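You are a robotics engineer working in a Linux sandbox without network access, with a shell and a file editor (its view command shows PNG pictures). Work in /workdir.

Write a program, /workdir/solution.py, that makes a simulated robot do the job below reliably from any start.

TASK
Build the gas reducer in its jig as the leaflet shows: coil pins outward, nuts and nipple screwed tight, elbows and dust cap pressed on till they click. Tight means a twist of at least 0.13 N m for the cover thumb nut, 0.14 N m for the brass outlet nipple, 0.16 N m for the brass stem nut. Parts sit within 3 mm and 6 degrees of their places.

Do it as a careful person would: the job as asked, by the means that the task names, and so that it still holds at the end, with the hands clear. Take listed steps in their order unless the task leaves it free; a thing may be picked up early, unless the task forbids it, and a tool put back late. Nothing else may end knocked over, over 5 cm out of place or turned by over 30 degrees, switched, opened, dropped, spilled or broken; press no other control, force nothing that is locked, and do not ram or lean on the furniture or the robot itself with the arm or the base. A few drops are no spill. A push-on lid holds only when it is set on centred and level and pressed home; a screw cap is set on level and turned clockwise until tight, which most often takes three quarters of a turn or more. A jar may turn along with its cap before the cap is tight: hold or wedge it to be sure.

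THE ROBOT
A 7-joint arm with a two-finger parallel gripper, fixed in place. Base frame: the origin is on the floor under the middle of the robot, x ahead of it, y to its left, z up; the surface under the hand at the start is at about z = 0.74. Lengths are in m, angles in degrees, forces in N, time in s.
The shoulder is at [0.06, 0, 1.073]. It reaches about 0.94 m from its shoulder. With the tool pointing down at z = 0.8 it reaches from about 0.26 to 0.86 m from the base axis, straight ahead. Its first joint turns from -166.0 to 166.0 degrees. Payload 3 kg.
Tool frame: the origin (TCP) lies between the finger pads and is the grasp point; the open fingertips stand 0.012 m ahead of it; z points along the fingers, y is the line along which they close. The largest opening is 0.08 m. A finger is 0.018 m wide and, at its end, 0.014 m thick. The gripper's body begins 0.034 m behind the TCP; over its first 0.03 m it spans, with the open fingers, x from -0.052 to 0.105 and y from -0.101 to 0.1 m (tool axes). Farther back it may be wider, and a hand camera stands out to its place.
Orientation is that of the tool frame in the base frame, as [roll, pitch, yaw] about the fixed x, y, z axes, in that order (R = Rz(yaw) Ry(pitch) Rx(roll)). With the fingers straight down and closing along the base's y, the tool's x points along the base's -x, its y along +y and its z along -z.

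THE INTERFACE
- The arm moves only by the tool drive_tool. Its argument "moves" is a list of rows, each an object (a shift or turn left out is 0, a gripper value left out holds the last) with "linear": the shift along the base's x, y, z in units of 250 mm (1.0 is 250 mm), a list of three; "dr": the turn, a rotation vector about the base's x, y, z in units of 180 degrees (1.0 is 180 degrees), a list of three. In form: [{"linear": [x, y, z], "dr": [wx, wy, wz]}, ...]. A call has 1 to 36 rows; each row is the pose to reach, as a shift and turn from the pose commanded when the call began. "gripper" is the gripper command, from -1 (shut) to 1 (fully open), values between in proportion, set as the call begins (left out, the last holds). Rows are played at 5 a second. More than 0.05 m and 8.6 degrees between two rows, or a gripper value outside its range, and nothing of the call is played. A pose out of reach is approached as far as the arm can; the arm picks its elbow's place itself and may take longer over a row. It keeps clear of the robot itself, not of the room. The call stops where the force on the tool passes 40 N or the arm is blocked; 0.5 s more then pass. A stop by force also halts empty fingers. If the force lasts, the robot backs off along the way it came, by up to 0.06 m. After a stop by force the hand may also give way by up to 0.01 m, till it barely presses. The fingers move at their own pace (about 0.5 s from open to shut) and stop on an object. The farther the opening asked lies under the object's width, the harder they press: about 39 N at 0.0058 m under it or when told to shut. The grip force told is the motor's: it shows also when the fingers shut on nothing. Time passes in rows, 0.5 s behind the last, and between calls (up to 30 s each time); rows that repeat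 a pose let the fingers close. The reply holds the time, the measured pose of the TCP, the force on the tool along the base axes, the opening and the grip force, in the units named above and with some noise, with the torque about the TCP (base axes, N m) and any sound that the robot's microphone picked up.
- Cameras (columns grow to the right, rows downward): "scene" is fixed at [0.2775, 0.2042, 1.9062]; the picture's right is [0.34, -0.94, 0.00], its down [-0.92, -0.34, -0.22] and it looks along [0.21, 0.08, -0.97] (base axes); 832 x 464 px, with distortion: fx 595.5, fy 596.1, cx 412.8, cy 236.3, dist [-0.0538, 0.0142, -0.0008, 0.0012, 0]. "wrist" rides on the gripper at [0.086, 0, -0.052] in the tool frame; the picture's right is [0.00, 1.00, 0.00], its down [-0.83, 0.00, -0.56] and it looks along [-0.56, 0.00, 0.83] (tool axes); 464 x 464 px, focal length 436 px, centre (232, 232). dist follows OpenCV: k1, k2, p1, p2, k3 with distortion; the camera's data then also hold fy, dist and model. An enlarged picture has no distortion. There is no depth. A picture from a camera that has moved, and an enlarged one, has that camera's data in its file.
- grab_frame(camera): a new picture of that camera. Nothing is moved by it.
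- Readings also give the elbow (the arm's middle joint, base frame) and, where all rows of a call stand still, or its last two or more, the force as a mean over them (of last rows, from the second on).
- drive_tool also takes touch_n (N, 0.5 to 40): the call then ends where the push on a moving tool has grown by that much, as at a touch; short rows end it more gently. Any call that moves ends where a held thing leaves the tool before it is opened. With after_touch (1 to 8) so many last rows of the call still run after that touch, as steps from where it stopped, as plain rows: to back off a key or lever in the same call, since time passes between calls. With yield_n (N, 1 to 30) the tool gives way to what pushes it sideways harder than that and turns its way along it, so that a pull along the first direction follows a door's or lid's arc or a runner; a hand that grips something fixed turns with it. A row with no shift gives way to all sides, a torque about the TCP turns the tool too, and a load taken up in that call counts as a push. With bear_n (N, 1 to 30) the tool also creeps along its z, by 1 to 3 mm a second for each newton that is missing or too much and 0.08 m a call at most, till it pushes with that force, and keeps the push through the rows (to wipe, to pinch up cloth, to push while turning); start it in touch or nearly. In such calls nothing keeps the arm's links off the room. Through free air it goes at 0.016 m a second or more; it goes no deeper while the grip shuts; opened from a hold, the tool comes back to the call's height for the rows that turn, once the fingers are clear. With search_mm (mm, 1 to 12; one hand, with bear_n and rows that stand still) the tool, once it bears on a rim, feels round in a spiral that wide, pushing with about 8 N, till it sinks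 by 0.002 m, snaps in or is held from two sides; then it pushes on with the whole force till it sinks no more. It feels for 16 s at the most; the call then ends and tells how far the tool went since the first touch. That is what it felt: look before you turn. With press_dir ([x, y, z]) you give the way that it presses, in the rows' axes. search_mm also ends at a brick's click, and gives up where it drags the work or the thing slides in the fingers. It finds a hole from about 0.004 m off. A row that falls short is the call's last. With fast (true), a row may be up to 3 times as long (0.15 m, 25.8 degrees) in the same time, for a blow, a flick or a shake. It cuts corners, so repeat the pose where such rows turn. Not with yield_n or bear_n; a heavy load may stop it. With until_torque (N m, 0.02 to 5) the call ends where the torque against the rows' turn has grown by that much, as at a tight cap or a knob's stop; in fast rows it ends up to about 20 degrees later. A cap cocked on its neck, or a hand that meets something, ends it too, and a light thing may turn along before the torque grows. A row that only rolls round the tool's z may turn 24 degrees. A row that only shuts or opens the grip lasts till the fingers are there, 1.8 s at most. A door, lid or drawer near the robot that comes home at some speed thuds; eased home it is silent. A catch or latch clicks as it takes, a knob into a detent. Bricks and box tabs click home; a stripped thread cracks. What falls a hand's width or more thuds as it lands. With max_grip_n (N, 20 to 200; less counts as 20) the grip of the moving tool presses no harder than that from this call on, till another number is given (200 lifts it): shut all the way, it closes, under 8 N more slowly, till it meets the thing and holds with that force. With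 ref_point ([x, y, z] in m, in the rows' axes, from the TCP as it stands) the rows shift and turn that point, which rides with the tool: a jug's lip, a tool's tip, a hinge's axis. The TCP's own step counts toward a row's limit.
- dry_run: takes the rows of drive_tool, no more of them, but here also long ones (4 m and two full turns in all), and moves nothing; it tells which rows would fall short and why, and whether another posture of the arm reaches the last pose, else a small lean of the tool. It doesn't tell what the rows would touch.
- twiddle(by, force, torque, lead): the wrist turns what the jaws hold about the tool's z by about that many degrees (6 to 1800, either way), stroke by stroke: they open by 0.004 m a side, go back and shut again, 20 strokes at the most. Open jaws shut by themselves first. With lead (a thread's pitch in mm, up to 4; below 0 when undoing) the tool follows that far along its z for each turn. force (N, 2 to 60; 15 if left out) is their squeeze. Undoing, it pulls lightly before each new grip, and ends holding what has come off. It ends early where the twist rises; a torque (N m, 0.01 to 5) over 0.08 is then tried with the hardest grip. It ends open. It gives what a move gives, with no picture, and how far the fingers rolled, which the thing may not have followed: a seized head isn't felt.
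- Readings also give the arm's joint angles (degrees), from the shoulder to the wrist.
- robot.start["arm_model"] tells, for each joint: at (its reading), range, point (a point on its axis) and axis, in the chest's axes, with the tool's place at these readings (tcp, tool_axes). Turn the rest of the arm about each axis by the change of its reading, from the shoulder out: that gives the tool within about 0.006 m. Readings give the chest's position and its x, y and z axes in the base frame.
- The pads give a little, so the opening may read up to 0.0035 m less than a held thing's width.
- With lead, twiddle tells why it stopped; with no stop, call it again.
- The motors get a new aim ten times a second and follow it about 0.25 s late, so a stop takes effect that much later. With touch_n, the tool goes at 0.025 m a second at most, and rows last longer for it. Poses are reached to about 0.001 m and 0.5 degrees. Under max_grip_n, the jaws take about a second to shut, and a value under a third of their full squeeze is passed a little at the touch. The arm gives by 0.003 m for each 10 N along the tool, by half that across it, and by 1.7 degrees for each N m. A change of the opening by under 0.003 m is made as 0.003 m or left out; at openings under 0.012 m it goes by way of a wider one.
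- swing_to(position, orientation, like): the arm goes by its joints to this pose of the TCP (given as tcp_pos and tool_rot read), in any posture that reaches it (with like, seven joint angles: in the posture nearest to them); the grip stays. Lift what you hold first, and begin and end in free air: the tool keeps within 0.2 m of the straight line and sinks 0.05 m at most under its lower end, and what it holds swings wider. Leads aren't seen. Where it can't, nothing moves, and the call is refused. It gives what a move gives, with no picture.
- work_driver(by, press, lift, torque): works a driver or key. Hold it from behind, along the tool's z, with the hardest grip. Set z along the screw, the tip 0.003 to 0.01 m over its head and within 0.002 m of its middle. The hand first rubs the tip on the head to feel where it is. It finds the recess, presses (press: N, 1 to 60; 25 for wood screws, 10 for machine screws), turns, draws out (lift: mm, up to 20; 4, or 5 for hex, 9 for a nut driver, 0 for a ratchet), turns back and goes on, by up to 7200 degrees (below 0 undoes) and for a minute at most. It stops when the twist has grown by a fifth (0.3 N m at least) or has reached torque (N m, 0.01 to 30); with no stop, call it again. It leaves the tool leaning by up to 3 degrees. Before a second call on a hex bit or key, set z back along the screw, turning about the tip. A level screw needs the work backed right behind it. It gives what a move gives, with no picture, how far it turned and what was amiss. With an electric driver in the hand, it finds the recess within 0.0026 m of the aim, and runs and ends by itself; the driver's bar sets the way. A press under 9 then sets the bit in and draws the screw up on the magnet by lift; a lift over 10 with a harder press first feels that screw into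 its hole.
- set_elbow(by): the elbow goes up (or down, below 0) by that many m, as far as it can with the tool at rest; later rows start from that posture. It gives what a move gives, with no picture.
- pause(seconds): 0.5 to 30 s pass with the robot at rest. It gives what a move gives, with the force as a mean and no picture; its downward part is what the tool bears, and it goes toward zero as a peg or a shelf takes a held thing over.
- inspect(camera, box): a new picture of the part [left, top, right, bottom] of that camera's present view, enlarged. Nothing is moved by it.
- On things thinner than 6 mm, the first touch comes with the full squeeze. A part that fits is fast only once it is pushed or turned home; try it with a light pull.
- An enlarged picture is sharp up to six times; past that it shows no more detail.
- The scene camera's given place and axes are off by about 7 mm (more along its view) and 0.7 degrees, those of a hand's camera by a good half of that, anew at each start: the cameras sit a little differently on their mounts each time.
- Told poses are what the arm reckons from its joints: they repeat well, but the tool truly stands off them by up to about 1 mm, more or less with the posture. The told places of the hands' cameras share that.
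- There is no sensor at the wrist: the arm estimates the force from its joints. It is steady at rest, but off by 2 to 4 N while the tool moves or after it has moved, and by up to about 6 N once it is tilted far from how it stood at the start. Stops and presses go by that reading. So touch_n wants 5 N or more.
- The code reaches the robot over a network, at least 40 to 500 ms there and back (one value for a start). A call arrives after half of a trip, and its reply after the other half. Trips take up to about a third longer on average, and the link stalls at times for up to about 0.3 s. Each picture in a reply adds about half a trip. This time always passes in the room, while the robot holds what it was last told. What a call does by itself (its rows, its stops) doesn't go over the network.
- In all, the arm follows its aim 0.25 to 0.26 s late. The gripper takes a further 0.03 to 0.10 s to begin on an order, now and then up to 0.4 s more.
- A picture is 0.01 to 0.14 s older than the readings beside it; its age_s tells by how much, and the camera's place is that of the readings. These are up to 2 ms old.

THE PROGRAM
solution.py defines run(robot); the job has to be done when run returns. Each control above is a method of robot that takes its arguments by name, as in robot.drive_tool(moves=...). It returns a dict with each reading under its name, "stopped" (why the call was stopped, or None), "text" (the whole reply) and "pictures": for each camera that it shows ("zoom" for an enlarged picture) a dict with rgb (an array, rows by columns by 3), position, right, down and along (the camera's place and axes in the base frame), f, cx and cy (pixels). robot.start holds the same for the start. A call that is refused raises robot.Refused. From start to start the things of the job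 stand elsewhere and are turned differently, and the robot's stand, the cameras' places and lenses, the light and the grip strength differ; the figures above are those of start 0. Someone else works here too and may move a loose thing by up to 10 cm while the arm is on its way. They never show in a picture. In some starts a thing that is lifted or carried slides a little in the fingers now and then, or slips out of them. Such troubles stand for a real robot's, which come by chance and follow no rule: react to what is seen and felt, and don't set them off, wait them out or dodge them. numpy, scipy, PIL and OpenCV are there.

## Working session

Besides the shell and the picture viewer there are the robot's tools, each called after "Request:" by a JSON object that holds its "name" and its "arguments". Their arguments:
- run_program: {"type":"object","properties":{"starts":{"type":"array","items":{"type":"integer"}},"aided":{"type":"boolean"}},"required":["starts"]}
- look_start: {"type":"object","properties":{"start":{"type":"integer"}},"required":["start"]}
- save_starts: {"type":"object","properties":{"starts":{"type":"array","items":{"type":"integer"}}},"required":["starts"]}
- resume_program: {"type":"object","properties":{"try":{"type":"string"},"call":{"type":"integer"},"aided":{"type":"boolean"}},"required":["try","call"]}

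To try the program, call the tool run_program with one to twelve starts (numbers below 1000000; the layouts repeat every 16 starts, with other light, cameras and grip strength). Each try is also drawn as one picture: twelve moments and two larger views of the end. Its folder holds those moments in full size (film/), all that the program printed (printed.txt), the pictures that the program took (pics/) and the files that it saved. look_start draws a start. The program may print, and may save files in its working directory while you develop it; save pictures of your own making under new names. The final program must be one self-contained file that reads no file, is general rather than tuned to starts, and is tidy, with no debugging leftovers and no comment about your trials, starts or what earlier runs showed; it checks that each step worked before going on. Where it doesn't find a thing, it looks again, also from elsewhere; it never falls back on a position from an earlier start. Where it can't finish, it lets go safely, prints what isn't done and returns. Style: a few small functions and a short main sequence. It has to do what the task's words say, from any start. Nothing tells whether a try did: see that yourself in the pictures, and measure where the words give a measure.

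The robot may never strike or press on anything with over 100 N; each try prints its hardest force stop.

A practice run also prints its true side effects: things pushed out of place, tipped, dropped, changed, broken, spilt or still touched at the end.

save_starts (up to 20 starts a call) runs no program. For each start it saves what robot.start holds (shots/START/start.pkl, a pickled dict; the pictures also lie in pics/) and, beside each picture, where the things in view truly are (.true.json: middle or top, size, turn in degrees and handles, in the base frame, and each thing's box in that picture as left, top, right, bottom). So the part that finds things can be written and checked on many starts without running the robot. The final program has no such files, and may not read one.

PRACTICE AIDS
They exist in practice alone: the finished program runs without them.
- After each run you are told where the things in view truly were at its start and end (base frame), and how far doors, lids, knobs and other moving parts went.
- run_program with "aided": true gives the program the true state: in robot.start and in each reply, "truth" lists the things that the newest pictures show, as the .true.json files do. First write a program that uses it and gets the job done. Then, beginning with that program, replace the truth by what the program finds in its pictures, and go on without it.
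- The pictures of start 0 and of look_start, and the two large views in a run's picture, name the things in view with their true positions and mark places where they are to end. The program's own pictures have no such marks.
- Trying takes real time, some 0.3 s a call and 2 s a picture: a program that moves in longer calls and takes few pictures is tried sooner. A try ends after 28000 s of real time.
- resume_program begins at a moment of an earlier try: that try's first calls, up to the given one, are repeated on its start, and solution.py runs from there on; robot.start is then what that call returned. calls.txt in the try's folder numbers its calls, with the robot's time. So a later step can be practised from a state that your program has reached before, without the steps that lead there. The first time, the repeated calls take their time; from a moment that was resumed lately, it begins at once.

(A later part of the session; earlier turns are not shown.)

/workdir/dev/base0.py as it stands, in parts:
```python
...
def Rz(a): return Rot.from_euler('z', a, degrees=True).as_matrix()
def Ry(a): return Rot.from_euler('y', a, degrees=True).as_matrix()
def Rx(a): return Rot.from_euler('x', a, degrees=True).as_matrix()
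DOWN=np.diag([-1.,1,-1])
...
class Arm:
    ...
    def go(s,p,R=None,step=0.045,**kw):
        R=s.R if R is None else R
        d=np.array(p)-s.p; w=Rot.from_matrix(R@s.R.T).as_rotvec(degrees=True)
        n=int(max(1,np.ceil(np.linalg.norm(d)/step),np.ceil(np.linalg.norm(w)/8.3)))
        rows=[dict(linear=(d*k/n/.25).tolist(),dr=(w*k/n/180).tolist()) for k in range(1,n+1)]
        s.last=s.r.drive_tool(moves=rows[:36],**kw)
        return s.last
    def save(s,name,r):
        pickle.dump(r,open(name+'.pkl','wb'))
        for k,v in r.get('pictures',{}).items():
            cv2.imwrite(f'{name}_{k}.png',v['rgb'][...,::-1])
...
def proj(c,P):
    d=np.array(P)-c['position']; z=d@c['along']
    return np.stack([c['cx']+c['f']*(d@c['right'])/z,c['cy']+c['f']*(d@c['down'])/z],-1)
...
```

Request:
{"name": "run_program", "arguments": {"starts": [0], "aided": true}}

```text
start 0: the program ran to its end; ended at 145 s after 144 calls; force stops 0; side effects: none; picture: runs/005_start0/film.png
truly, at the start (base frame, m): brass valve seat middle [0.69, -0.011, 0.749], turned 5.0 degrees; narrow lever spring middle [0.505, 0.212, 0.749], turned 70.0 degrees; rocker lever middle [0.606, 0.08, 0.746], turned 161.0 degrees; lugged cover gasket middle [0.221, 0.484, 0.753], turned -35.0 degrees; main diaphragm middle [0.341, 0.606, 0.748], turned -48.0 degrees; wide cover spring middle [0.541, 0.25, 0.75], turned 120.0 degrees; domed cover middle [0.163, 0.707, 0.754], turned -62.0 degrees; copper outlet washer middle [0.637, 0.267, 0.77], turned -44.0 degrees; gauze inlet strainer middle [0.653, 0.421, 0.746], turned 135.0 degrees; blue reducer coil middle [0.455, 0.168, 0.76], turned -83.0 degrees; steel coil washer middle [0.675, 0.23, 0.77], turned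 -44.0 degrees; cover thumb nut middle [0.39, 0.231, 0.748], turned 50.0 degrees; cover thumb nut middle [0.76, -0.052, 0.748], turned -18.0 degrees; cover thumb nut middle [0.707, 0.059, 0.748], turned 162.0 degrees; cover thumb nut middle [0.553, 0.161, 0.748], turned 99.0 degrees; water elbow middle [0.868, 0.289, 0.75], turned -54.0 degrees
truly, at the end (base frame, m): brass valve seat middle [0.69, -0.011, 0.749], turned 5.0 degrees; narrow lever spring middle [0.505, 0.212, 0.749], turned 70.0 degrees; rocker lever middle [0.606, 0.08, 0.746], turned 161.0 degrees; lugged cover gasket middle [0.221, 0.484, 0.753], turned -35.0 degrees; main diaphragm middle [0.341, 0.606, 0.748], turned -48.0 degrees; wide cover spring middle [0.541, 0.25, 0.75], turned 120.0 degrees; domed cover middle [0.163, 0.707, 0.754], turned -62.0 degrees; copper outlet washer middle [0.637, 0.267, 0.77], turned -44.0 degrees; gauze inlet strainer middle [0.653, 0.421, 0.746], turned 135.0 degrees; blue reducer coil middle [0.455, 0.168, 0.76], turned -83.0 degrees; steel coil washer middle [0.675, 0.23, 0.77], turned -44.0 degrees; cover thumb nut middle [0.39, 0.231, 0.748], turned 50.0 degrees; cover thumb nut middle [0.76, -0.052, 0.748], turned -18.0 degrees; cover thumb nut middle [0.707, 0.059, 0.748], turned 162.0 degrees; cover thumb nut middle [0.553, 0.161, 0.748], turned 99.0 degrees; water elbow middle [0.868, 0.289, 0.75], turned -54.0 degrees
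nipple 0 None [ 0.  0. -0.] []
nipple 1 None [ 0.    -0.     0.001] 
nut 0 None [-0.     0.    -0.001] [('cover thumb nut', [0.39, 0.231, 0.748], [0.02, 0.02, 0.016], 50.0, 0)]
nut 1 None [ 0.    -0.     0.001] 
coil 0 None [-0.     0.001 -0.001] [('blue reducer coil', [0.455, 0.168, 0.76], [0.036, 0.051, 0.04], -83.0, 0)]
coil 1 None [-0.     0.     0.001] 
cap 0 None [ 0.    -0.    -0.001] []
cap 1 None [0. 0. 0.] 
nspring 0 None [0. 0. 0.] [('narrow lever spring', [0.505, 0.212, 0.749], [0.014, 0.014, 0.018], 70.0, 0)]
nspring 1 None [-0.001 -0.     0.   ] 
wspring 0 None [ 0.     0.001 -0.001] [('wide cover spring', [0.541, 0.25, 0.75], [0.019, 0.019, 0.02], 120.0, 0)]
wspring 1 None [0. 0. 0.] 
lever 0 None [-0.  0.  0.] [('rocker lever', [0.606, 0.08, 0.746], [0.08, 0.026, 0.012], 161.0, 0)]
lever 1 None [ 0.001 -0.001 -0.   ] 
seat 0 None [-0.001  0.001  0.001] [('brass valve seat', [0.69, -0.011, 0.749], [0.016, 0.016, 0.018], 5.0, 0)]
seat 1 None [ 0.001 -0.001 -0.001] 
swasher 0 None [-0.    -0.001 -0.   ] [('steel coil washer', [0.675, 0.23, 0.77], [0.024, 0.024, 0.002], -44.0, 0)]
swasher 1 None [-0.     0.002  0.001] 
cwasher 0 None [-0. -0. -0.] [('copper outlet washer', [0.637, 0.267, 0.77], [0.025, 0.025, 0.002], -44.0, 0)]
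cwasher 1 None [-0.001  0.    -0.   ] 
block 0 None [-0. -0.  0.] []
block 1 None [-0.     0.001 -0.   ] 
snut 0 None [-0.01  -0.003 -0.001] []
snut 1 None [-0.01   0.025  0.003] 
elbow 0 None [-0.002  0.001 -0.   ] [('water elbow', [0.868, 0.289, 0.75], [0.022, 0.047, 0.042], -54.0, 90)]
elbow 1 None [ 0.001 -0.002  0.   ] 
elbow2 0 None [ 0.006 -0.016 -0.002] []
elbow2 1 None [-0.004  0.004  0.001] 
strainer 0 None [ 0.001 -0.001 -0.   ] [('gauze inlet strainer', [0.653, 0.421, 0.746], [0.012, 0.012, 0.03], 135.0, 90)]
strainer 1 None [-0. -0. -0.] 
dia 0 None [ 0.001 -0.     0.   ] [('main diaphragm', [0.341, 0.606, 0.748], [0.136, 0.136, 0.016], -48.0, 0)]
dia 1 None [ 0.     0.001 -0.   ] 
cover 0 None [ 0.027 -0.027 -0.006] [('domed cover', [0.163, 0.707, 0.754], [0.136, 0.136, 0.028], -62.0, 0)]
cover 1 None [0.    0.001 0.   ] 
gasket 0 None [ 0. -0. -0.] [('lugged cover gasket', [0.221, 0.484, 0.753], [0.136, 0.136, 0.002], -35.0, 0)]
gasket 1 None [-0.     0.001 -0.   ]
```

```bash
cd /workdir; cat > dev/sheet.py <<'EOF'
import sys,cv2,numpy as np
def sheet(files,out,cols=4,size=464,flip=False,labels=None):
    ims=[]
    for n,f in enumerate(files):
        im=cv2.imread(f) if isinstance(f,str) else f
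        if im is None: im=np.zeros((size,size,3),np.uint8)
        s=size/max(im.shape[:2]); im=cv2.resize(im,None,fx=s,fy=s,interpolation=cv2.INTER_AREA if s<1 else cv2.INTER_CUBIC)
        if flip: im=im[::-1,::-1]
        c=np.zeros((size,size,3),np.uint8); c[:im.shape[0],:im.shape[1]]=im[:size,:size]
        t=labels[n] if labels else (f.split('/')[-1][:-4] if isinstance(f,str) else str(n))
        cv2.putText(c,t,(3,14),0,.5,(0,255,255),1); ims.append(c)
    while len(ims)%cols: ims.append(np.zeros_like(ims[0]))
    cv2.imwrite(out,np.vstack([np.hstack(ims[i:i+cols]) for i in range(0,len(ims),cols)]))
if __name__=='__main__':
    sheet(sys.argv[4:],sys.argv[1],int(sys.argv[2]),int(sys.argv[3]))
EOF
python3 -c "
import sys; sys.path.insert(0,'dev')
from sheet import sheet
d='runs/005_start0/'
sheet([d+f'{n}{k}_zoom.png' for n in 'nipple nut coil cap nspring wspring'.split() for k in (0,1)],'pics/p1.png',flip=True)
sheet([d+f'{n}{k}_zoom.png' for n in 'lever seat swasher cwasher block snut'.split() for k in (0,1)],'pics/p2.png',flip=True)
sheet([d+f'{n}{k}_zoom.png' for n in 'elbow elbow2 strainer dia cover gasket'.split() for k in (0,1)],'pics/p3.png',flip=True)
"
```

```text
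(no output)
```

View /workdir/pics/p1.png

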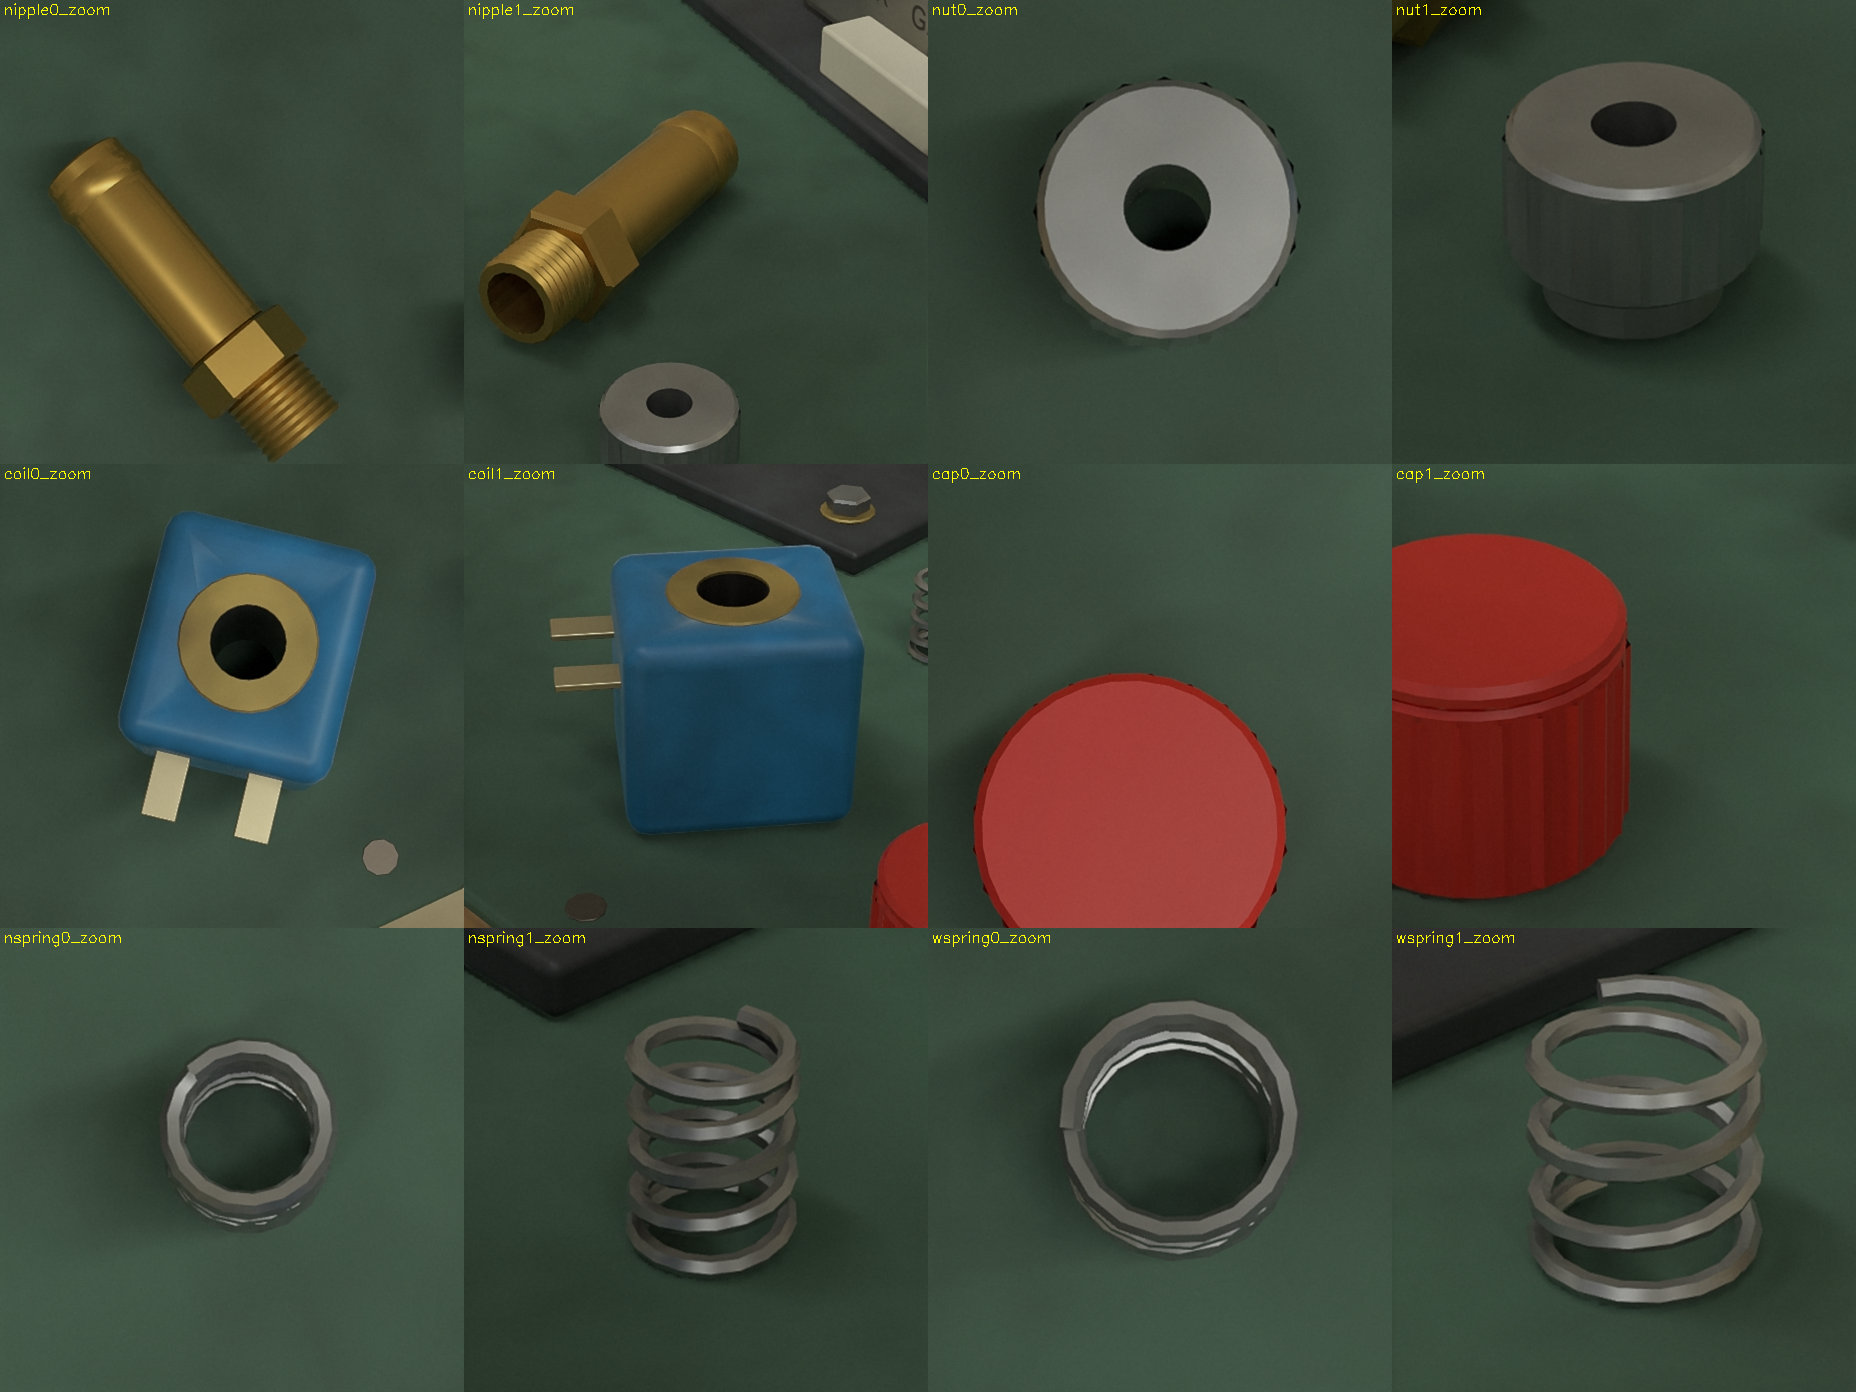

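View /workdir/pics/p2.png

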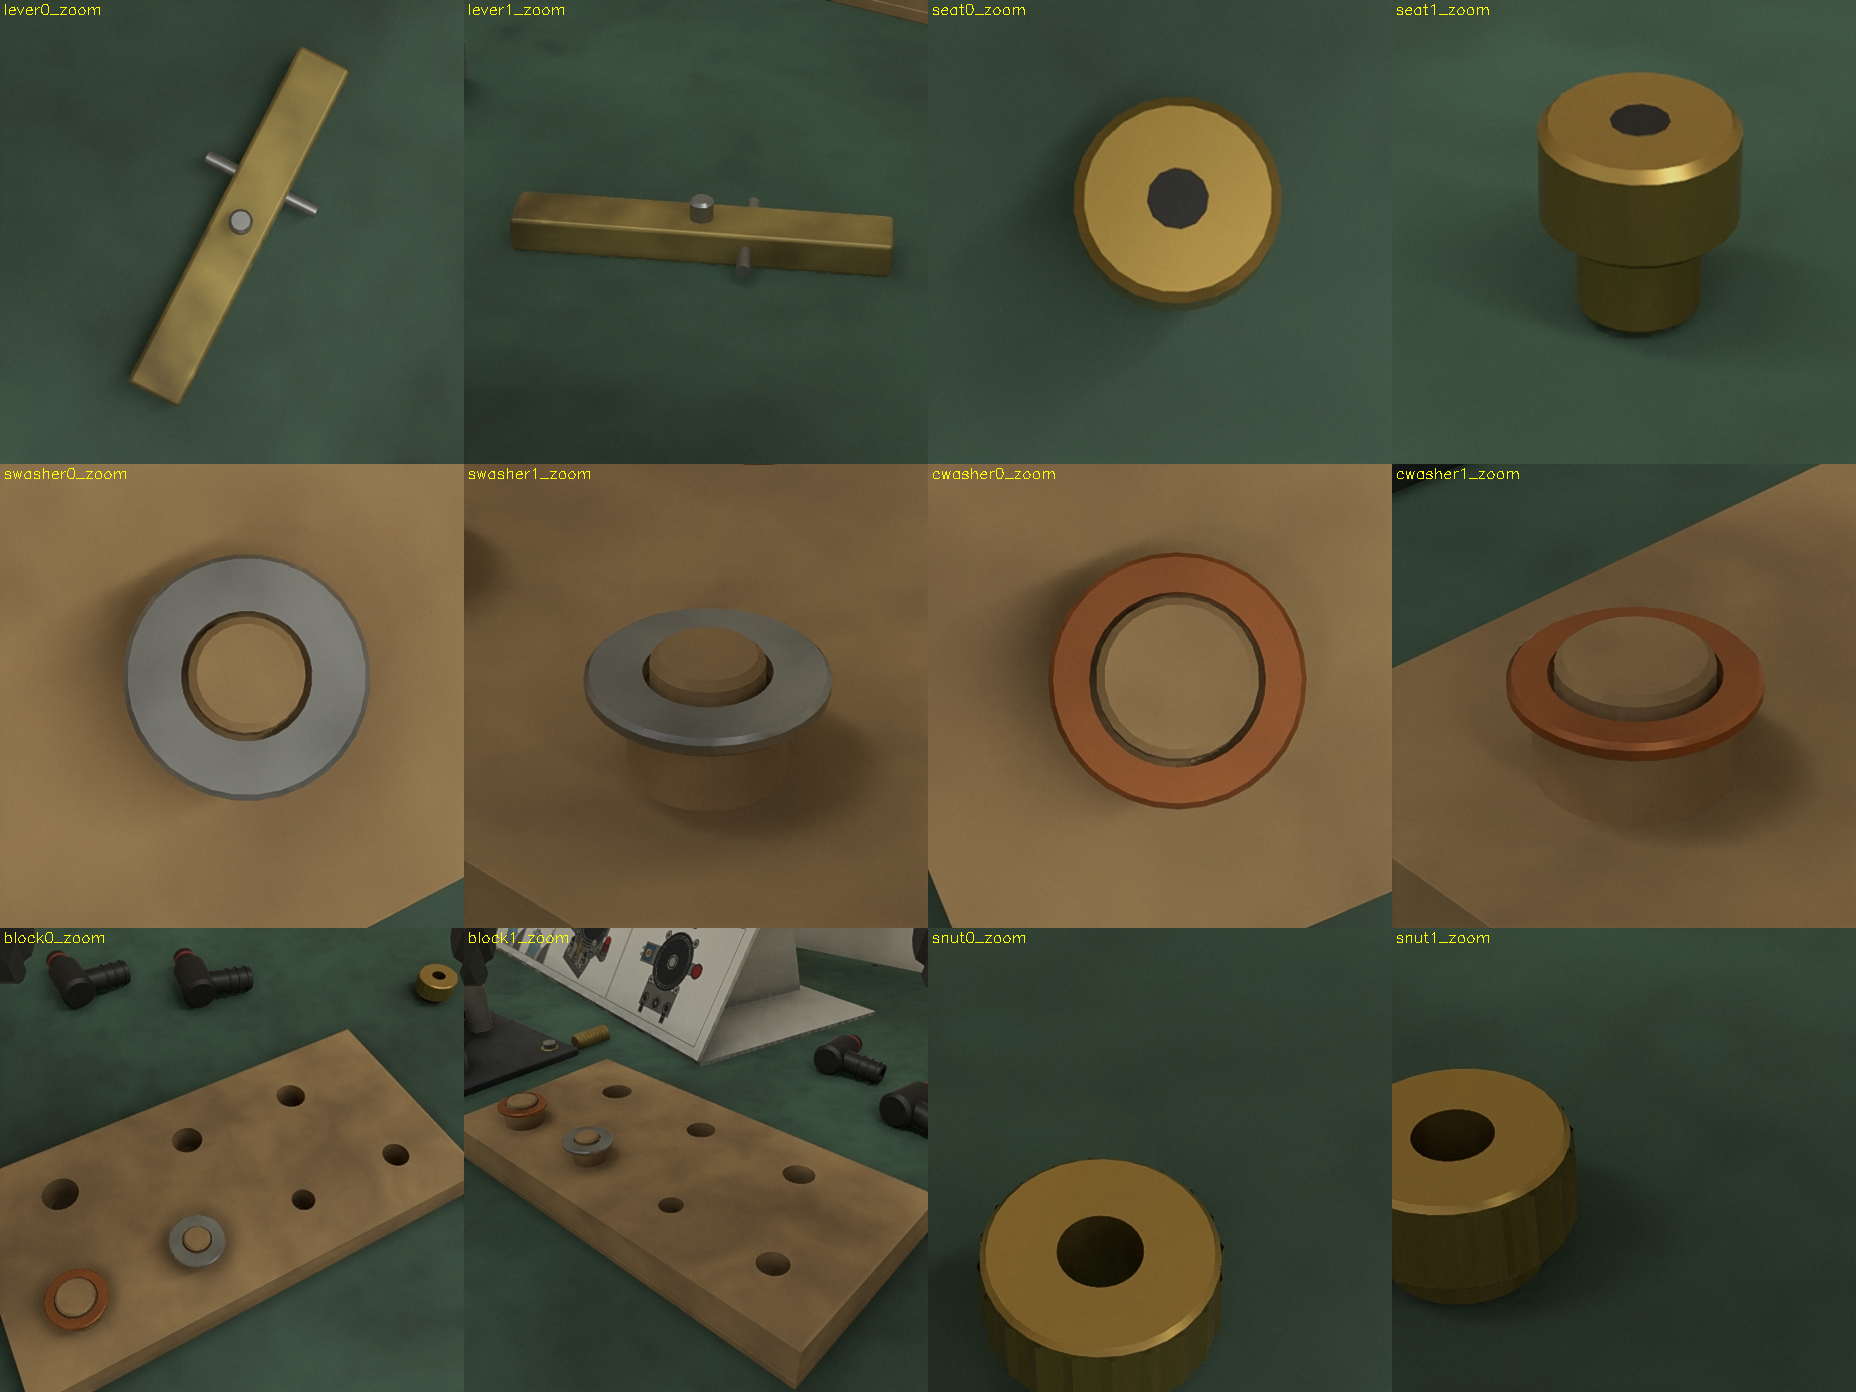

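View /workdir/pics/p3.png

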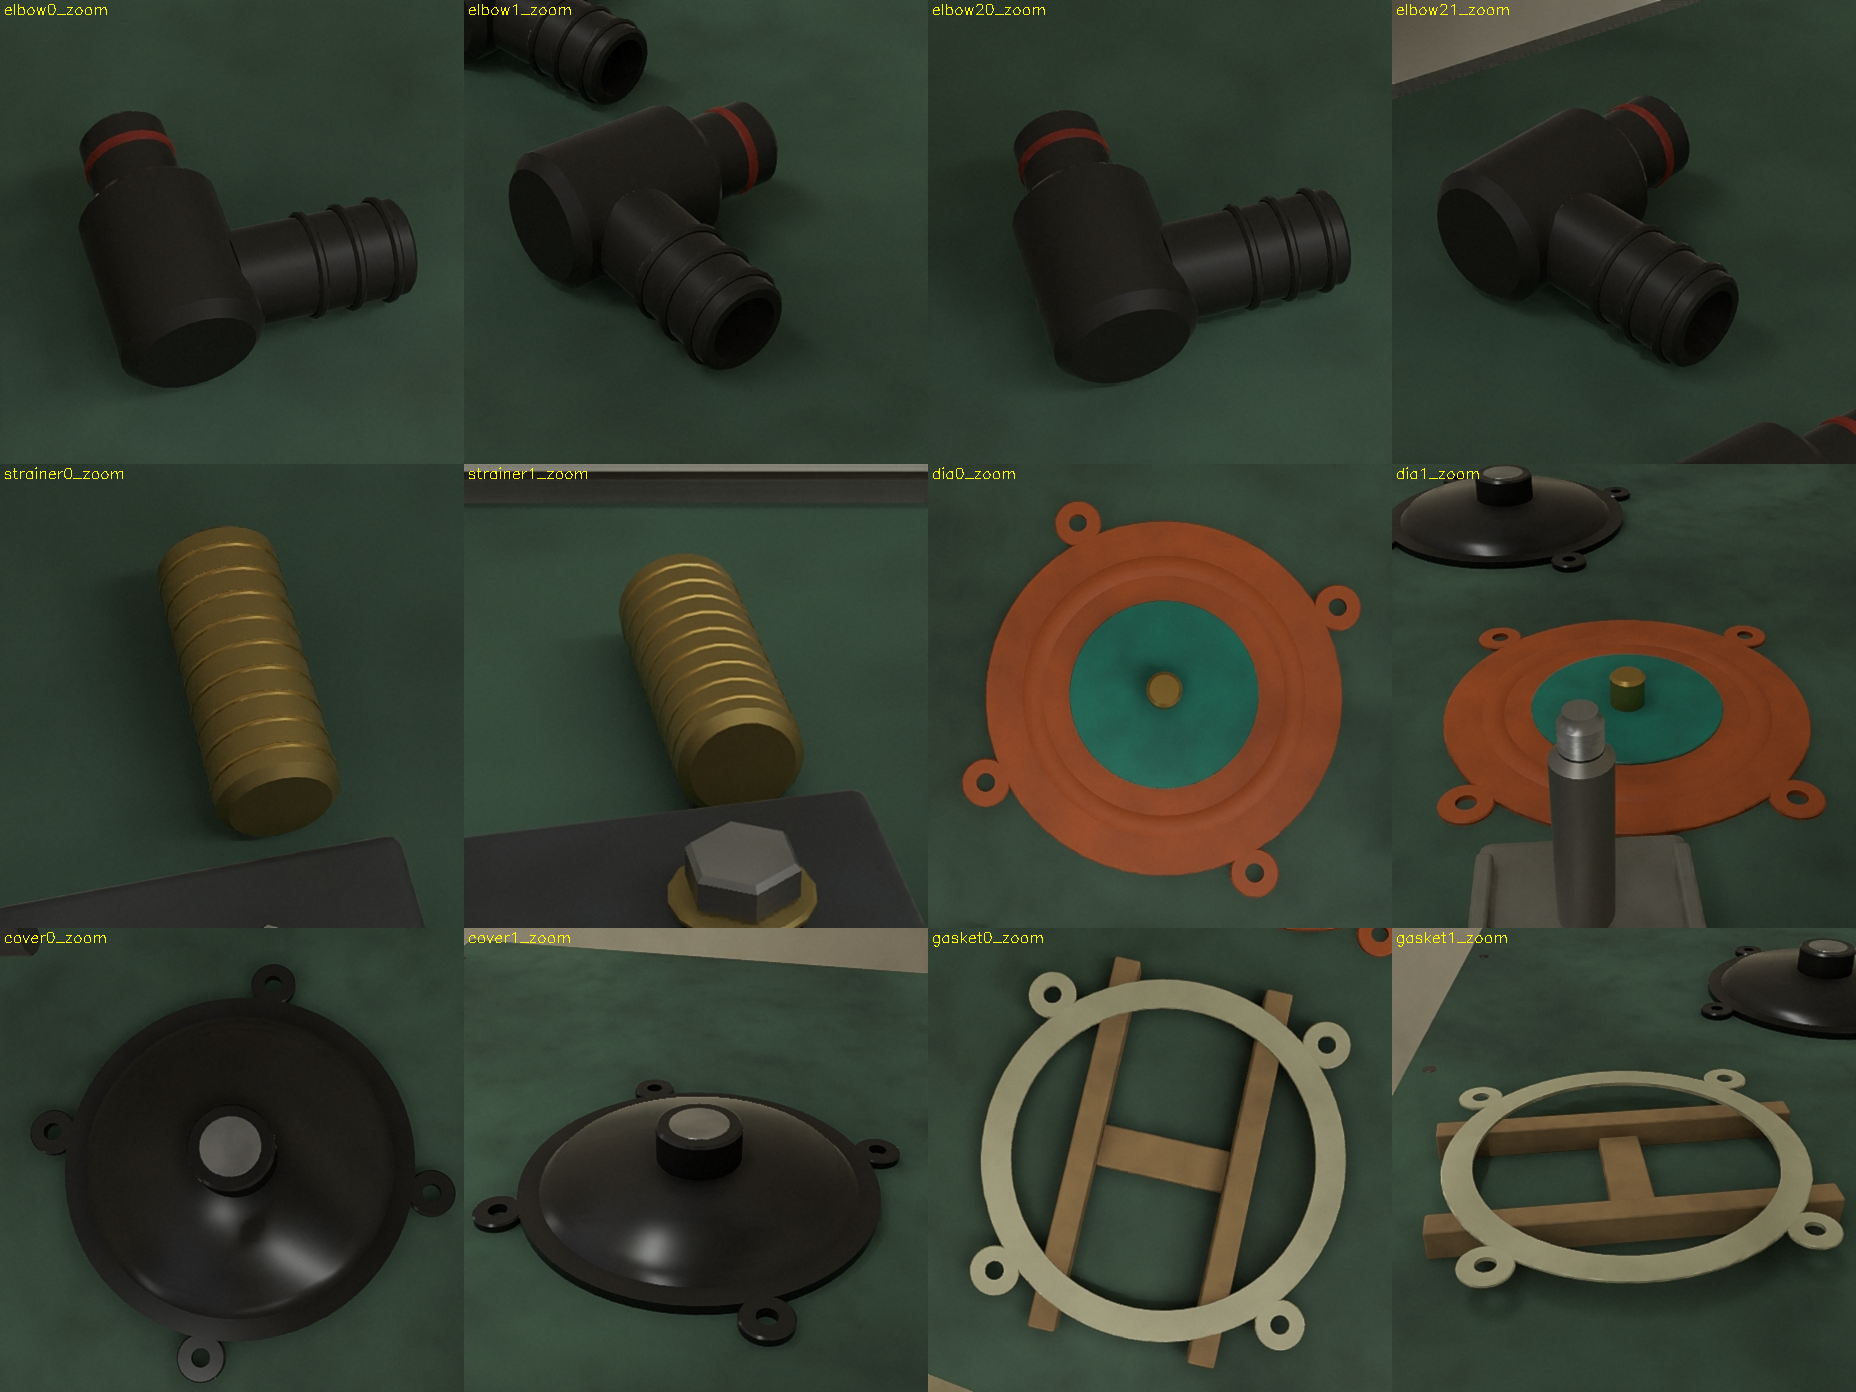

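```bash
cd /workdir; python3 -c "
import json,collections,pickle,numpy as np
for i in range(16):
    T={}
    s=pickle.load(open(f'shots/{i}/start.pkl','rb'))
    L=[]
    for cam in ['scene','wrist']:
        for x in json.load(open(f'shots/{i}/pics/000_{cam}.true.json'))['things']:
            if not any(y['name']==x['name'] and y['centre']==x['centre'] for y in L): L.append(x)
    g={x['name']:x for x in L}
    print(i,'tcp',s['tcp_pos'],s['tool_rot'],'j7',s['joint angles'][6],'sh',s['chest position'],'cam',s['pictures']['scene']['position'],s['pictures']['scene']['f'],s['pictures']['wrist']['f'],s['pictures']['wrist']['cx'])
    print('   ',' '.join(f\"{x['name'].split()[-1][:4]}:{np.hypot(*x['centre'][:2]):.2f}/{np.degrees(np.arctan2(x['centre'][1],x['centre'][0])):.0f}/{x['centre'][2]}/y{x['yaw']:.0f}/t{x['tilt']}\" for x in L))
    for x in L[16:]: print('      ',x['name'],x['size'],x['foot_top_z'])
" | cut -c1-520
```

```text
0 tcp [0.2175, 0.3262, 1.022] [179.9, 0.0, 180.0] j7 63.7 sh [0.0001, -0.0001, 1.0729] cam [0.2775 0.2042 1.9062] 595.5 436.2 232.0
    seat:0.69/-1/0.749/y5/t0 spri:0.55/23/0.749/y70/t0 leve:0.61/8/0.746/y161/t0 gask:0.53/65/0.753/y-35/t0 diap:0.70/61/0.748/y-48/t0 spri:0.60/25/0.75/y120/t0 cove:0.73/77/0.754/y-62/t0 wash:0.69/23/0.77/y-44/t0 stra:0.78/33/0.746/y135/t90 coil:0.49/20/0.76/y-83/t0 wash:0.71/19/0.77/y-44/t0 nut:0.45/31/0.748/y50/t0 nut:0.76/-4/0.748/y-18/t0 nut:0.71/5/0.748/y162/t0 nut:0.58/16/0.748/y99/t0 elbo:0.91/18/0.75/y-54/t90
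1 tcp [0.4932, -0.1552, 1.0569] [-179.9, 0.0, -180.0] j7 -12.4 sh [-0.0001, -0.0001, 1.073] cam [ 0.1683 -0.0042  1.9259] 595.5 436.2 232.0
    seat:0.73/-10/0.749/y-19/t0 spri:0.79/-7/0.749/y-62/t0 leve:0.49/-1/0.746/y-53/t0 gask:0.42/58/0.753/y-48/t0 diap:0.66/57/0.748/y143/t0 spri:0.39/25/0.75/y93/t0 cove:0.53/81/0.754/y25/t0 wash:0.65/12/0.77/y-45/t0 stra:0.70/31/0.755/y103/t0 coil:0.35/38/0.76/y69/t0 wash:0.68/8/0.77/y-45/t0 nut:0.72/-3/0.748/y12/t0 nut:0.55/-7/0.748/y35/t0 nut:0.44/7/0.748/y62/t0 nut:0.47/10/0.748/y-166/t0 elbo:0.58/11/0.75/y125/t90
2 tcp [0.5262, 0.0733, 1.0886] [180.0, 0.0, -179.9] j7 8.6 sh [-0.0, 0.0001, 1.0729] cam [0.0107 0.2831 1.9008] 595.5 436.2 232.0
    seat:0.39/23/0.749/y-170/t0 spri:0.45/15/0.749/y-119/t0 leve:0.55/3/0.746/y-58/t0 gask:0.57/70/0.753/y-55/t0 diap:0.74/65/0.748/y-45/t0 spri:0.65/3/0.75/y-3/t0 cove:0.76/80/0.754/y-147/t0 wash:0.59/25/0.77/y-36/t0 stra:0.67/6/0.755/y63/t0 coil:0.40/47/0.76/y82/t0 wash:0.61/20/0.77/y-36/t0 nut:0.61/9/0.748/y-137/t0 nut:0.62/-1/0.748/y82/t0 nut:0.74/10/0.748/y38/t0 nut:0.46/24/0.748/y-40/t0 elbo:0.84/14/0.75/y36/t90
3 tcp [0.1827, 0.4118, 1.0206] [-180.0, 0.0, -180.0] j7 73.4 sh [-0.0, 0.0, 1.073] cam [ 0.5302 -0.4345  1.4789] 504.2 436.2 232.0
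    seat:0.80/15/0.749/y148/t0 spri:0.55/1/0.749/y-18/t0 leve:0.49/20/0.746/y17/t0 gask:0.51/75/0.753/y-40/t0 diap:0.68/69/0.748/y46/t0 spri:0.70/8/0.75/y52/t0 cove:0.71/84/0.754/y30/t0 wash:0.62/26/0.77/y-45/t0 stra:0.44/10/0.755/y18/t0 coil:0.73/38/0.76/y32/t0 wash:0.64/22/0.77/y-45/t0 nut:0.68/3/0.748/y-60/t0 nut:0.42/64/0.748/y123/t0 nut:0.54/8/0.748/y-81/t0 nut:0.40/30/0.748/y-160/t0 elbo:0.72/46/0.75/y110/t90
4 tcp [0.3442, 0.4418, 1.0831] [180.0, 0.0, 180.0] j7 57.3 sh [0.0001, 0.0001, 1.0731] cam [0.2178 0.085  1.8973] 595.5 436.2 232.0
    seat:0.77/38/0.747/y-42/t69 spri:0.83/5/0.749/y-78/t0 leve:0.79/-5/0.746/y32/t0 gask:0.52/64/0.753/y-39/t0 diap:0.74/58/0.748/y-18/t0 spri:0.92/15/0.75/y-123/t0 cove:0.78/75/0.754/y108/t0 wash:0.71/20/0.77/y-45/t0 stra:0.70/11/0.755/y124/t0 coil:0.82/26/0.76/y-46/t0 wash:0.73/16/0.77/y-45/t0 nut:0.74/-10/0.748/y37/t0 nut:0.74/5/0.748/y-133/t0 nut:0.56/17/0.748/y14/t0 nut:0.72/-4/0.748/y-94/t0 elbo:0.68/1/0.75/y100/t90
5 tcp [0.3067, 0.4683, 1.1038] [180.0, 0.0, -179.9] j7 62.0 sh [-0.0, -0.0001, 1.0729] cam [0.313  0.0331 1.8705] 501.2 436.2 232.0
    seat:0.84/19/0.749/y103/t0 spri:0.75/42/0.749/y112/t0 leve:0.46/17/0.746/y23/t0 gask:0.47/67/0.753/y-46/t0 diap:0.70/60/0.748/y-49/t0 spri:0.80/26/0.75/y1/t0 cove:0.69/77/0.754/y111/t0 wash:0.64/22/0.77/y-45/t0 stra:0.71/4/0.755/y-65/t0 coil:0.56/4/0.76/y67/t0 wash:0.67/18/0.77/y-45/t0 nut:0.62/7/0.748/y-30/t0 nut:0.60/13/0.748/y170/t0 nut:0.41/38/0.748/y111/t0 nut:0.90/12/0.748/y-165/t0 elbo:0.78/19/0.75/y-38/t90
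6 tcp [0.3515, 0.3343, 1.0615] [-180.0, 0.0, 180.0] j7 48.9 sh [0.0, -0.0, 1.073] cam [ 0.7223 -0.4548  1.4599] 522.1 436.2 232.0
    seat:0.72/3/0.749/y48/t0 spri:0.48/51/0.749/y159/t0 leve:0.47/23/0.746/y-38/t0 gask:0.57/70/0.753/y-25/t0 diap:0.74/59/0.748/y-62/t0 spri:0.48/44/0.75/y35/t0 cove:0.81/73/0.754/y44/t0 wash:0.69/24/0.77/y-45/t0 stra:0.78/4/0.755/y-10/t0 coil:0.80/36/0.76/y-152/t0 wash:0.71/20/0.77/y-45/t0 nut:0.44/43/0.748/y100/t0 nut:0.54/21/0.748/y3/t0 nut:0.58/22/0.748/y-165/t0 nut:0.48/33/0.748/y126/t0 elbo:0.60/14/0.75/y91/t90
7 tcp [0.2424, -0.3911, 1.0538] [180.0, 0.0, 180.0] j7 -64.5 sh [0.0, 0.0001, 1.0732] cam [ 0.27   -0.0627  1.8864] 595.5 436.2 232.0
    seat:0.59/-41/0.749/y114/t0 spri:0.66/-31/0.749/y103/t0 leve:0.73/4/0.746/y81/t0 gask:0.52/25/0.753/y-94/t0 diap:0.72/20/0.748/y-114/t0 spri:0.56/-37/0.75/y25/t0 cove:0.72/36/0.754/y92/t0 wash:0.66/-16/0.77/y-92/t0 stra:0.42/-31/0.755/y-92/t0 coil:0.52/-31/0.76/y-131/t0 wash:0.68/-21/0.77/y-92/t0 nut:0.61/-34/0.748/y-130/t0 nut:0.40/1/0.748/y-106/t0 nut:0.38/-10/0.748/y-33/t0 nut:0.75/-37/0.748/y35/t0 elbo:0.72/-5/0.75/y-21/t76
8 tcp [0.4225, 0.2386, 1.011] [180.0, 0.0, -180.0] j7 33.4 sh [-0.0002, 0.0, 1.0729] cam [0.2016 0.038  1.8973] 523.7 436.2 232.0
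    seat:0.81/21/0.749/y-33/t0 spri:0.77/30/0.749/y121/t0 leve:0.72/-14/0.746/y138/t0 gask:0.48/56/0.753/y-36/t0 diap:0.67/52/0.748/y130/t0 spri:0.60/5/0.75/y159/t0 cove:0.67/73/0.754/y-6/t0 wash:0.69/14/0.77/y-45/t0 stra:0.54/2/0.755/y-10/t0 coil:0.41/41/0.76/y80/t0 wash:0.72/11/0.77/y-45/t0 nut:0.52/12/0.748/y36/t0 nut:0.85/19/0.748/y-174/t0 nut:0.82/16/0.748/y-19/t0 nut:0.90/3/0.748/y-51/t0 elbo:0.47/17/0.75/y42/t90
9 tcp [0.1699, 0.337, 1.0256] [180.0, 0.0, 180.0] j7 71.3 sh [0.0, 0.0001, 1.0731] cam [0.0999 0.2113 1.8657] 595.5 436.2 232.0
    seat:0.71/39/0.749/y-145/t0 spri:0.63/7/0.749/y-31/t0 leve:0.81/11/0.746/y-15/t0 gask:0.53/72/0.753/y-45/t0 diap:0.68/64/0.748/y-57/t0 spri:0.74/2/0.75/y-95/t0 cove:0.64/84/0.754/y135/t0 wash:0.68/27/0.77/y-46/t0 stra:0.53/22/0.755/y-125/t0 coil:0.40/39/0.76/y113/t0 wash:0.70/23/0.77/y-46/t0 nut:0.61/-6/0.748/y-66/t0 nut:0.54/27/0.748/y-21/t0 nut:0.50/-1/0.748/y-124/t0 nut:0.55/8/0.748/y-161/t0 elbo:0.59/31/0.751/y17/t93
10 tcp [0.3703, 0.1697, 1.0359] [-179.9, -0.1, -179.7] j7 27.6 sh [-0.0001, -0.0001, 1.0732] cam [-0.4108  0.4477  1.5388] 531.5 436.2 232.0
    seat:0.76/11/0.749/y24/t0 spri:0.80/27/0.749/y119/t0 leve:0.58/31/0.746/y140/t0 gask:0.59/74/0.753/y-39/t0 diap:0.78/69/0.748/y-48/t0 spri:0.48/46/0.75/y41/t0 cove:0.84/80/0.754/y47/t0 wash:0.64/30/0.77/y-42/t0 stra:0.59/20/0.755/y-41/t0 coil:0.43/50/0.76/y-156/t0 wash:0.66/25/0.77/y-42/t0 nut:0.55/11/0.748/y20/t0 nut:0.76/41/0.748/y-86/t0 nut:0.76/36/0.748/y120/t0 nut:0.55/22/0.748/y17/t0 elbo:0.83/17/0.75/y146/t90
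11 tcp [0.4097, 0.2803, 0.9944] [180.0, 0.1, 180.0] j7 38.7 sh [-0.0002, 0.0001, 1.073] cam [ 0.5657 -0.5793  1.4207] 553.5 436.2 232.0
    seat:0.54/25/0.749/y5/t0 spri:0.87/12/0.749/y-31/t0 leve:0.58/1/0.746/y-26/t0 gask:0.47/68/0.753/y-44/t0 diap:0.73/70/0.748/y152/t0 spri:0.58/26/0.75/y140/t0 cove:0.55/85/0.754/y148/t0 wash:0.60/20/0.77/y-45/t0 stra:0.38/24/0.755/y162/t0 coil:0.35/38/0.76/y-71/t0 wash:0.62/16/0.77/y-45/t0 nut:0.49/5/0.748/y-2/t0 nut:0.82/8/0.748/y136/t0 nut:0.72/4/0.748/y-149/t0 nut:0.41/26/0.748/y-65/t0 elbo:0.79/16/0.75/y38/t90
12 tcp [0.1317, 0.3585, 1.0961] [180.0, 0.0, -180.0] j7 78.0 sh [0.0001, -0.0, 1.073] cam [0.3068 0.0838 1.8976] 595.5 436.2 232.0
    seat:0.68/4/0.749/y-173/t0 spri:0.45/16/0.749/y-107/t0 leve:0.39/35/0.746/y79/t0 gask:0.50/65/0.753/y-57/t0 diap:0.67/56/0.748/y-62/t0 spri:0.51/16/0.75/y-151/t0 cove:0.62/83/0.754/y-51/t0 wash:0.67/19/0.77/y-42/t0 stra:0.87/20/0.755/y-143/t0 coil:0.41/47/0.76/y3/t0 wash:0.70/15/0.77/y-42/t0 nut:0.72/38/0.748/y-58/t0 nut:0.91/15/0.748/y-84/t0 nut:0.49/11/0.748/y41/t0 nut:0.84/6/0.748/y136/t0 elbo:0.60/0/0.75/y-169/t90
13 tcp [0.3761, 0.3067, 1.045] [180.0, 0.0, -180.0] j7 44.1 sh [-0.0, 0.0, 1.0731] cam [0.2103 0.1084 1.824 ] 595.5 436.2 232.0
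    seat:0.76/36/0.749/y-134/t0 spri:0.67/-1/0.749/y-82/t0 leve:0.44/46/0.746/y-41/t0 gask:0.55/66/0.753/y-49/t0 diap:0.72/59/0.748/y-58/t0 spri:0.62/0/0.75/y8/t0 cove:0.71/77/0.754/y25/t0 wash:0.69/24/0.77/y-45/t0 stra:0.68/15/0.755/y92/t0 coil:0.48/29/0.76/y109/t0 wash:0.71/20/0.77/y-45/t0 nut:0.69/12/0.748/y22/t0 nut:0.67/29/0.748/y-152/t0 nut:0.62/25/0.748/y143/t0 nut:0.74/0/0.748/y-124/t0 elbo:0.61/7/0.75/y-89/t90
14 tcp [0.3744, 0.3072, 1.0046] [-179.9, -0.1, 180.0] j7 44.2 sh [-0.0001, -0.0002, 1.073] cam [ 0.728  -0.9327  1.6106] 595.5 436.2 232.0
    seat:0.71/-15/0.749/y-129/t0 spri:0.65/2/0.749/y-84/t0 leve:0.57/8/0.746/y-42/t0 gask:0.40/56/0.753/y-37/t0 diap:0.60/55/0.748/y-31/t0 spri:0.46/2/0.75/y169/t0 cove:0.69/78/0.754/y144/t0 wash:0.65/12/0.77/y-45/t0 stra:0.76/-10/0.755/y153/t0 coil:0.60/-1/0.76/y-152/t0 wash:0.68/8/0.77/y-45/t0 nut:0.44/14/0.748/y140/t0 nut:0.49/6/0.748/y67/t0 nut:0.90/11/0.748/y144/t0 nut:0.66/-10/0.748/y124/t0 elbo:0.82/-6/0.75/y166/t90
15 tcp [0.4086, 0.2978, 0.9946] [179.9, 0.0, -180.0] j7 40.4 sh [0.0, 0.0, 1.0731] cam [ 0.7397 -0.8059  1.6266] 595.5 436.2 232.0
    seat:0.60/11/0.749/y-114/t0 spri:0.58/5/0.749/y52/t0 leve:0.52/20/0.746/y-38/t0 gask:0.47/80/0.753/y-43/t0 diap:0.67/67/0.748/y-44/t0 spri:0.69/33/0.75/y-160/t0 cove:0.71/83/0.754/y68/t0 wash:0.58/25/0.77/y-45/t0 stra:0.70/29/0.755/y-109/t0 coil:0.38/39/0.76/y-128/t0 wash:0.60/20/0.77/y-45/t0 nut:0.34/62/0.748/y7/t0 nut:0.52/-0/0.748/y87/t0 nut:0.46/17/0.748/y122/t0 nut:0.77/7/0.748/y-145/t0 elbo:0.71/-5/0.75/y-90/t90
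```

```bash
cd /workdir; cat > dev/tri.py <<'EOF'
import pickle,numpy as np
def cam(k):
    d=pickle.load(open(f'runs/004_start0/j{k}.pkl','rb')); c=dict(d['tiles'][5]); c['cx']=c['cy']=928; return c
def ray(c,u,v):
    d=c['along']+(u-c['cx'])/c['f']*c['right']+(v-c['cy'])/c['f']*c['down']; return d/np.linalg.norm(d)
def tri(obs):
    A=np.zeros((3,3));b=np.zeros(3)
    for c,(u,v) in obs:
        d=ray(c,u,v);M=np.eye(3)-np.outer(d,d);A+=M;b+=M@c['position']
    P=np.linalg.solve(A,b)
    return P,max(np.linalg.norm(np.cross(P-c['position'],ray(c,*uv))) for c,uv in obs)
c0,c1=cam(0),cam(1)
pts=dict(s1=((733,681),(697,812)),s2=((1416,681),(1518,808)),s3=((740,1351),(748,1374)),s4=((1402,1351),(1398,1374)),
 post1=((745,688),(710,755)),post2=((1389,688),(1489,752)),peg=((887,995),(889,981)),seat=((1235,994),(1267,974)),inlet=((502,1007),(472,1053)),inletb=((520,1000),(487,1005)),
 w1=((790,421),(746,402)),w2=((1338,421),(1475,398)),out=((1065,419),(1110,404)),outin=((1064,421),(1110,400)),stem=((1796,1042),(1856,1246)),
 pl1=((392,289),(180,70)),pl3=((415,1428),(441,1254)),pl4=((1671,1428),(1654,1253)),bolt1=((462,359),(298,192)),bolt3=((482,1364),(497,1220)),bolt4=((1609,1364),(1604,1219)),
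 fk1a=((1089,966),(1111,1016)),fk1b=((1089,938),(1111,991)),fk1c=((1159,966),(1189,1016)),fk2a=((1089,1076),(1104,1110)),fk2b=((1089,1049),(1104,1088)),fk2c=((1158,1076),(1179,1110)),
 slot1=((1112,961),(1135,982)),slot2=((1130,961),(1155,982)),fkbase=((1074,926),(1098,889)),fin=((1104,966),(1127,1016)),
 blkA=((890,291),(876,112)),blkB=((1216,291),(1332,110)),blkC=((890,349),(878,205)),blkD=((646,380),(549,240)),blkE=((647,512),(568,411)),blkF=((1543,795),(1637,737)),blkG=((1669,857),(1783,796)),
 man1=((712,640),(668,612)),man2=((715,358),(640,265)),rib=((1587,876),(1678,917)),rib2=((1581,1134),(1618,1146)),wood=((93,1361),(118,1240)))
R={k:tri([(c0,a),(c1,b)]) for k,(a,b) in pts.items()}
C=np.mean([R[k][0] for k in('s1','s2','s3','s4')],0)
d=(R['s1'][0]+R['s3'][0]-R['s2'][0]-R['s4'][0]); a=np.arctan2(d[1],d[0]); print(C,np.degrees(a))
M=np.array([[np.cos(a),np.sin(a),0],[-np.sin(a),np.cos(a),0],[0,0,1]])
for k,(P,e) in R.items(): print(k,np.round(M@(P-[C[0],C[1],.74])*1000,1),round(e*1000,2))
EOF
python3 dev/tri.py
```

```text
[0.49703497 0.42466464 0.80970952] -44.961469428041426
s1 [ 52.2 -52.4  69.8] 0.02
s2 [-52.3 -52.3  69.6] 0.02
s3 [52.2 52.4 69.5] 0.1
s4 [-52.1  52.3  69.9] 0.05
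post1 [ 52.1 -52.3  54.5] 0.07
post2 [-52.4 -52.3  54.5] 0.21
peg [29.5 -0.1 34.2] 0.13
seat [-31.8  -0.   32.6] 0.02
inlet [92.6 -0.2 52.7] 0.09
inletb [92.8  0.1 40.1] 0.13
w1 [ 45.3 -96.8  44.5] 0.07
w2 [-45.7 -96.8  44.4] 0.09
out [ -0.1 -96.8  46. ] 0.09
outin [ -0.2 -96.8  44.4] 0.0
stem [-99.7  -0.   94.8] 0.2
pl1 [ 122.3 -129.4    5.3] 0.04
pl3 [122.5  88.    6. ] 0.14
pl4 [-122.7   87.9    6.9] 0.31
bolt1 [ 107.9 -115.2   10.9] 0.15
bolt3 [107.8  73.4  11.5] 0.06
bolt4 [-108.    73.4   12.3] 0.18
fk1a [-4.2 -6.9 52.9] 0.16
fk1b [ -4.1 -11.6  52.9] 0.05
fk1c [-15.8  -6.9  53. ] 0.24
fk2a [-4.2 11.3 52.9] 0.05
fk2b [-4.1  6.8 53. ] 0.05
fk2c [-15.8  11.3  53. ] 0.18
slot1 [-8.8 -7.  44.3] 0.03
slot2 [-11.9  -7.   44.3] 0.04
fkbase [ -4.2 -11.6  24.9] 0.26
fin [-6.7 -6.9 52.9] 0.13
blkA [  29.2 -125.7   17.1] 0.0
blkB [ -29.6 -125.7   17.1] 0.01
blkC [  29.1 -114.9   19.4] 0.03
blkD [  73.4 -110.1   16.6] 0.01
blkE [ 73.7 -86.7  15.6] 0.09
blkF [-89.7 -34.9  17.6] 0.86
blkG [-114.7  -23.7   16.9] 0.29
man1 [ 60.1 -62.2  29.9] 0.13
man2 [  59.1 -110.3   31.5] 0.01
rib [-87.3 -21.5  48.6] 0.02
rib2 [-87.2  21.6  50. ] 0.22
wood [177.8  69.9  20.4] 0.18
```

```bash
cd /workdir; cat dev/base0.py > solution.py; cat >> solution.py <<'EOF'
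def run(robot):
    A=Arm(robot); sc=robot.start['pictures']['scene']
    C=sc['position']
    P=np.array([0.50,0.05,1.10])
    az=np.degrees(np.arctan2(P[1]-C[1],P[0]-C[0])); el=np.degrees(np.arctan2(C[2]-P[2]-.05,np.hypot(*(P-C)[:2])))
    print(az,el)
    for k,(R,g) in enumerate([(Rz(az-90)@Rx(el)@DOWN,1),(Rz(az)@Ry(-el)@DOWN,1),(Rz(az)@Ry(-el)@DOWN,-.5),(Rz(az+90)@Rx(-el)@DOWN,-.5)]):
        r=A.go(P,R,gripper=g); r=A.go(P,R); r=robot.pause(seconds=1)
        print(r['text'])
        u,v=proj(sc,P-R[:,2]*.08); h=.17*sc['f']/np.linalg.norm(P-C)
        z=robot.inspect(camera='scene',box=[u-h*1.0,max(0,v-h*.62),u+h*1.0,v+h*.62]); z['pose']=r; A.save(f'h{k}',z)
    print(robot.dry_run(moves=[dict(linear=[1.8,0,-1],dr=[0,0,0])])['text'])
    print(robot.dry_run(moves=[dict(linear=[0.2,0,-1],dr=[0,0,0])]))
EOF
```

```text
(no output)
```

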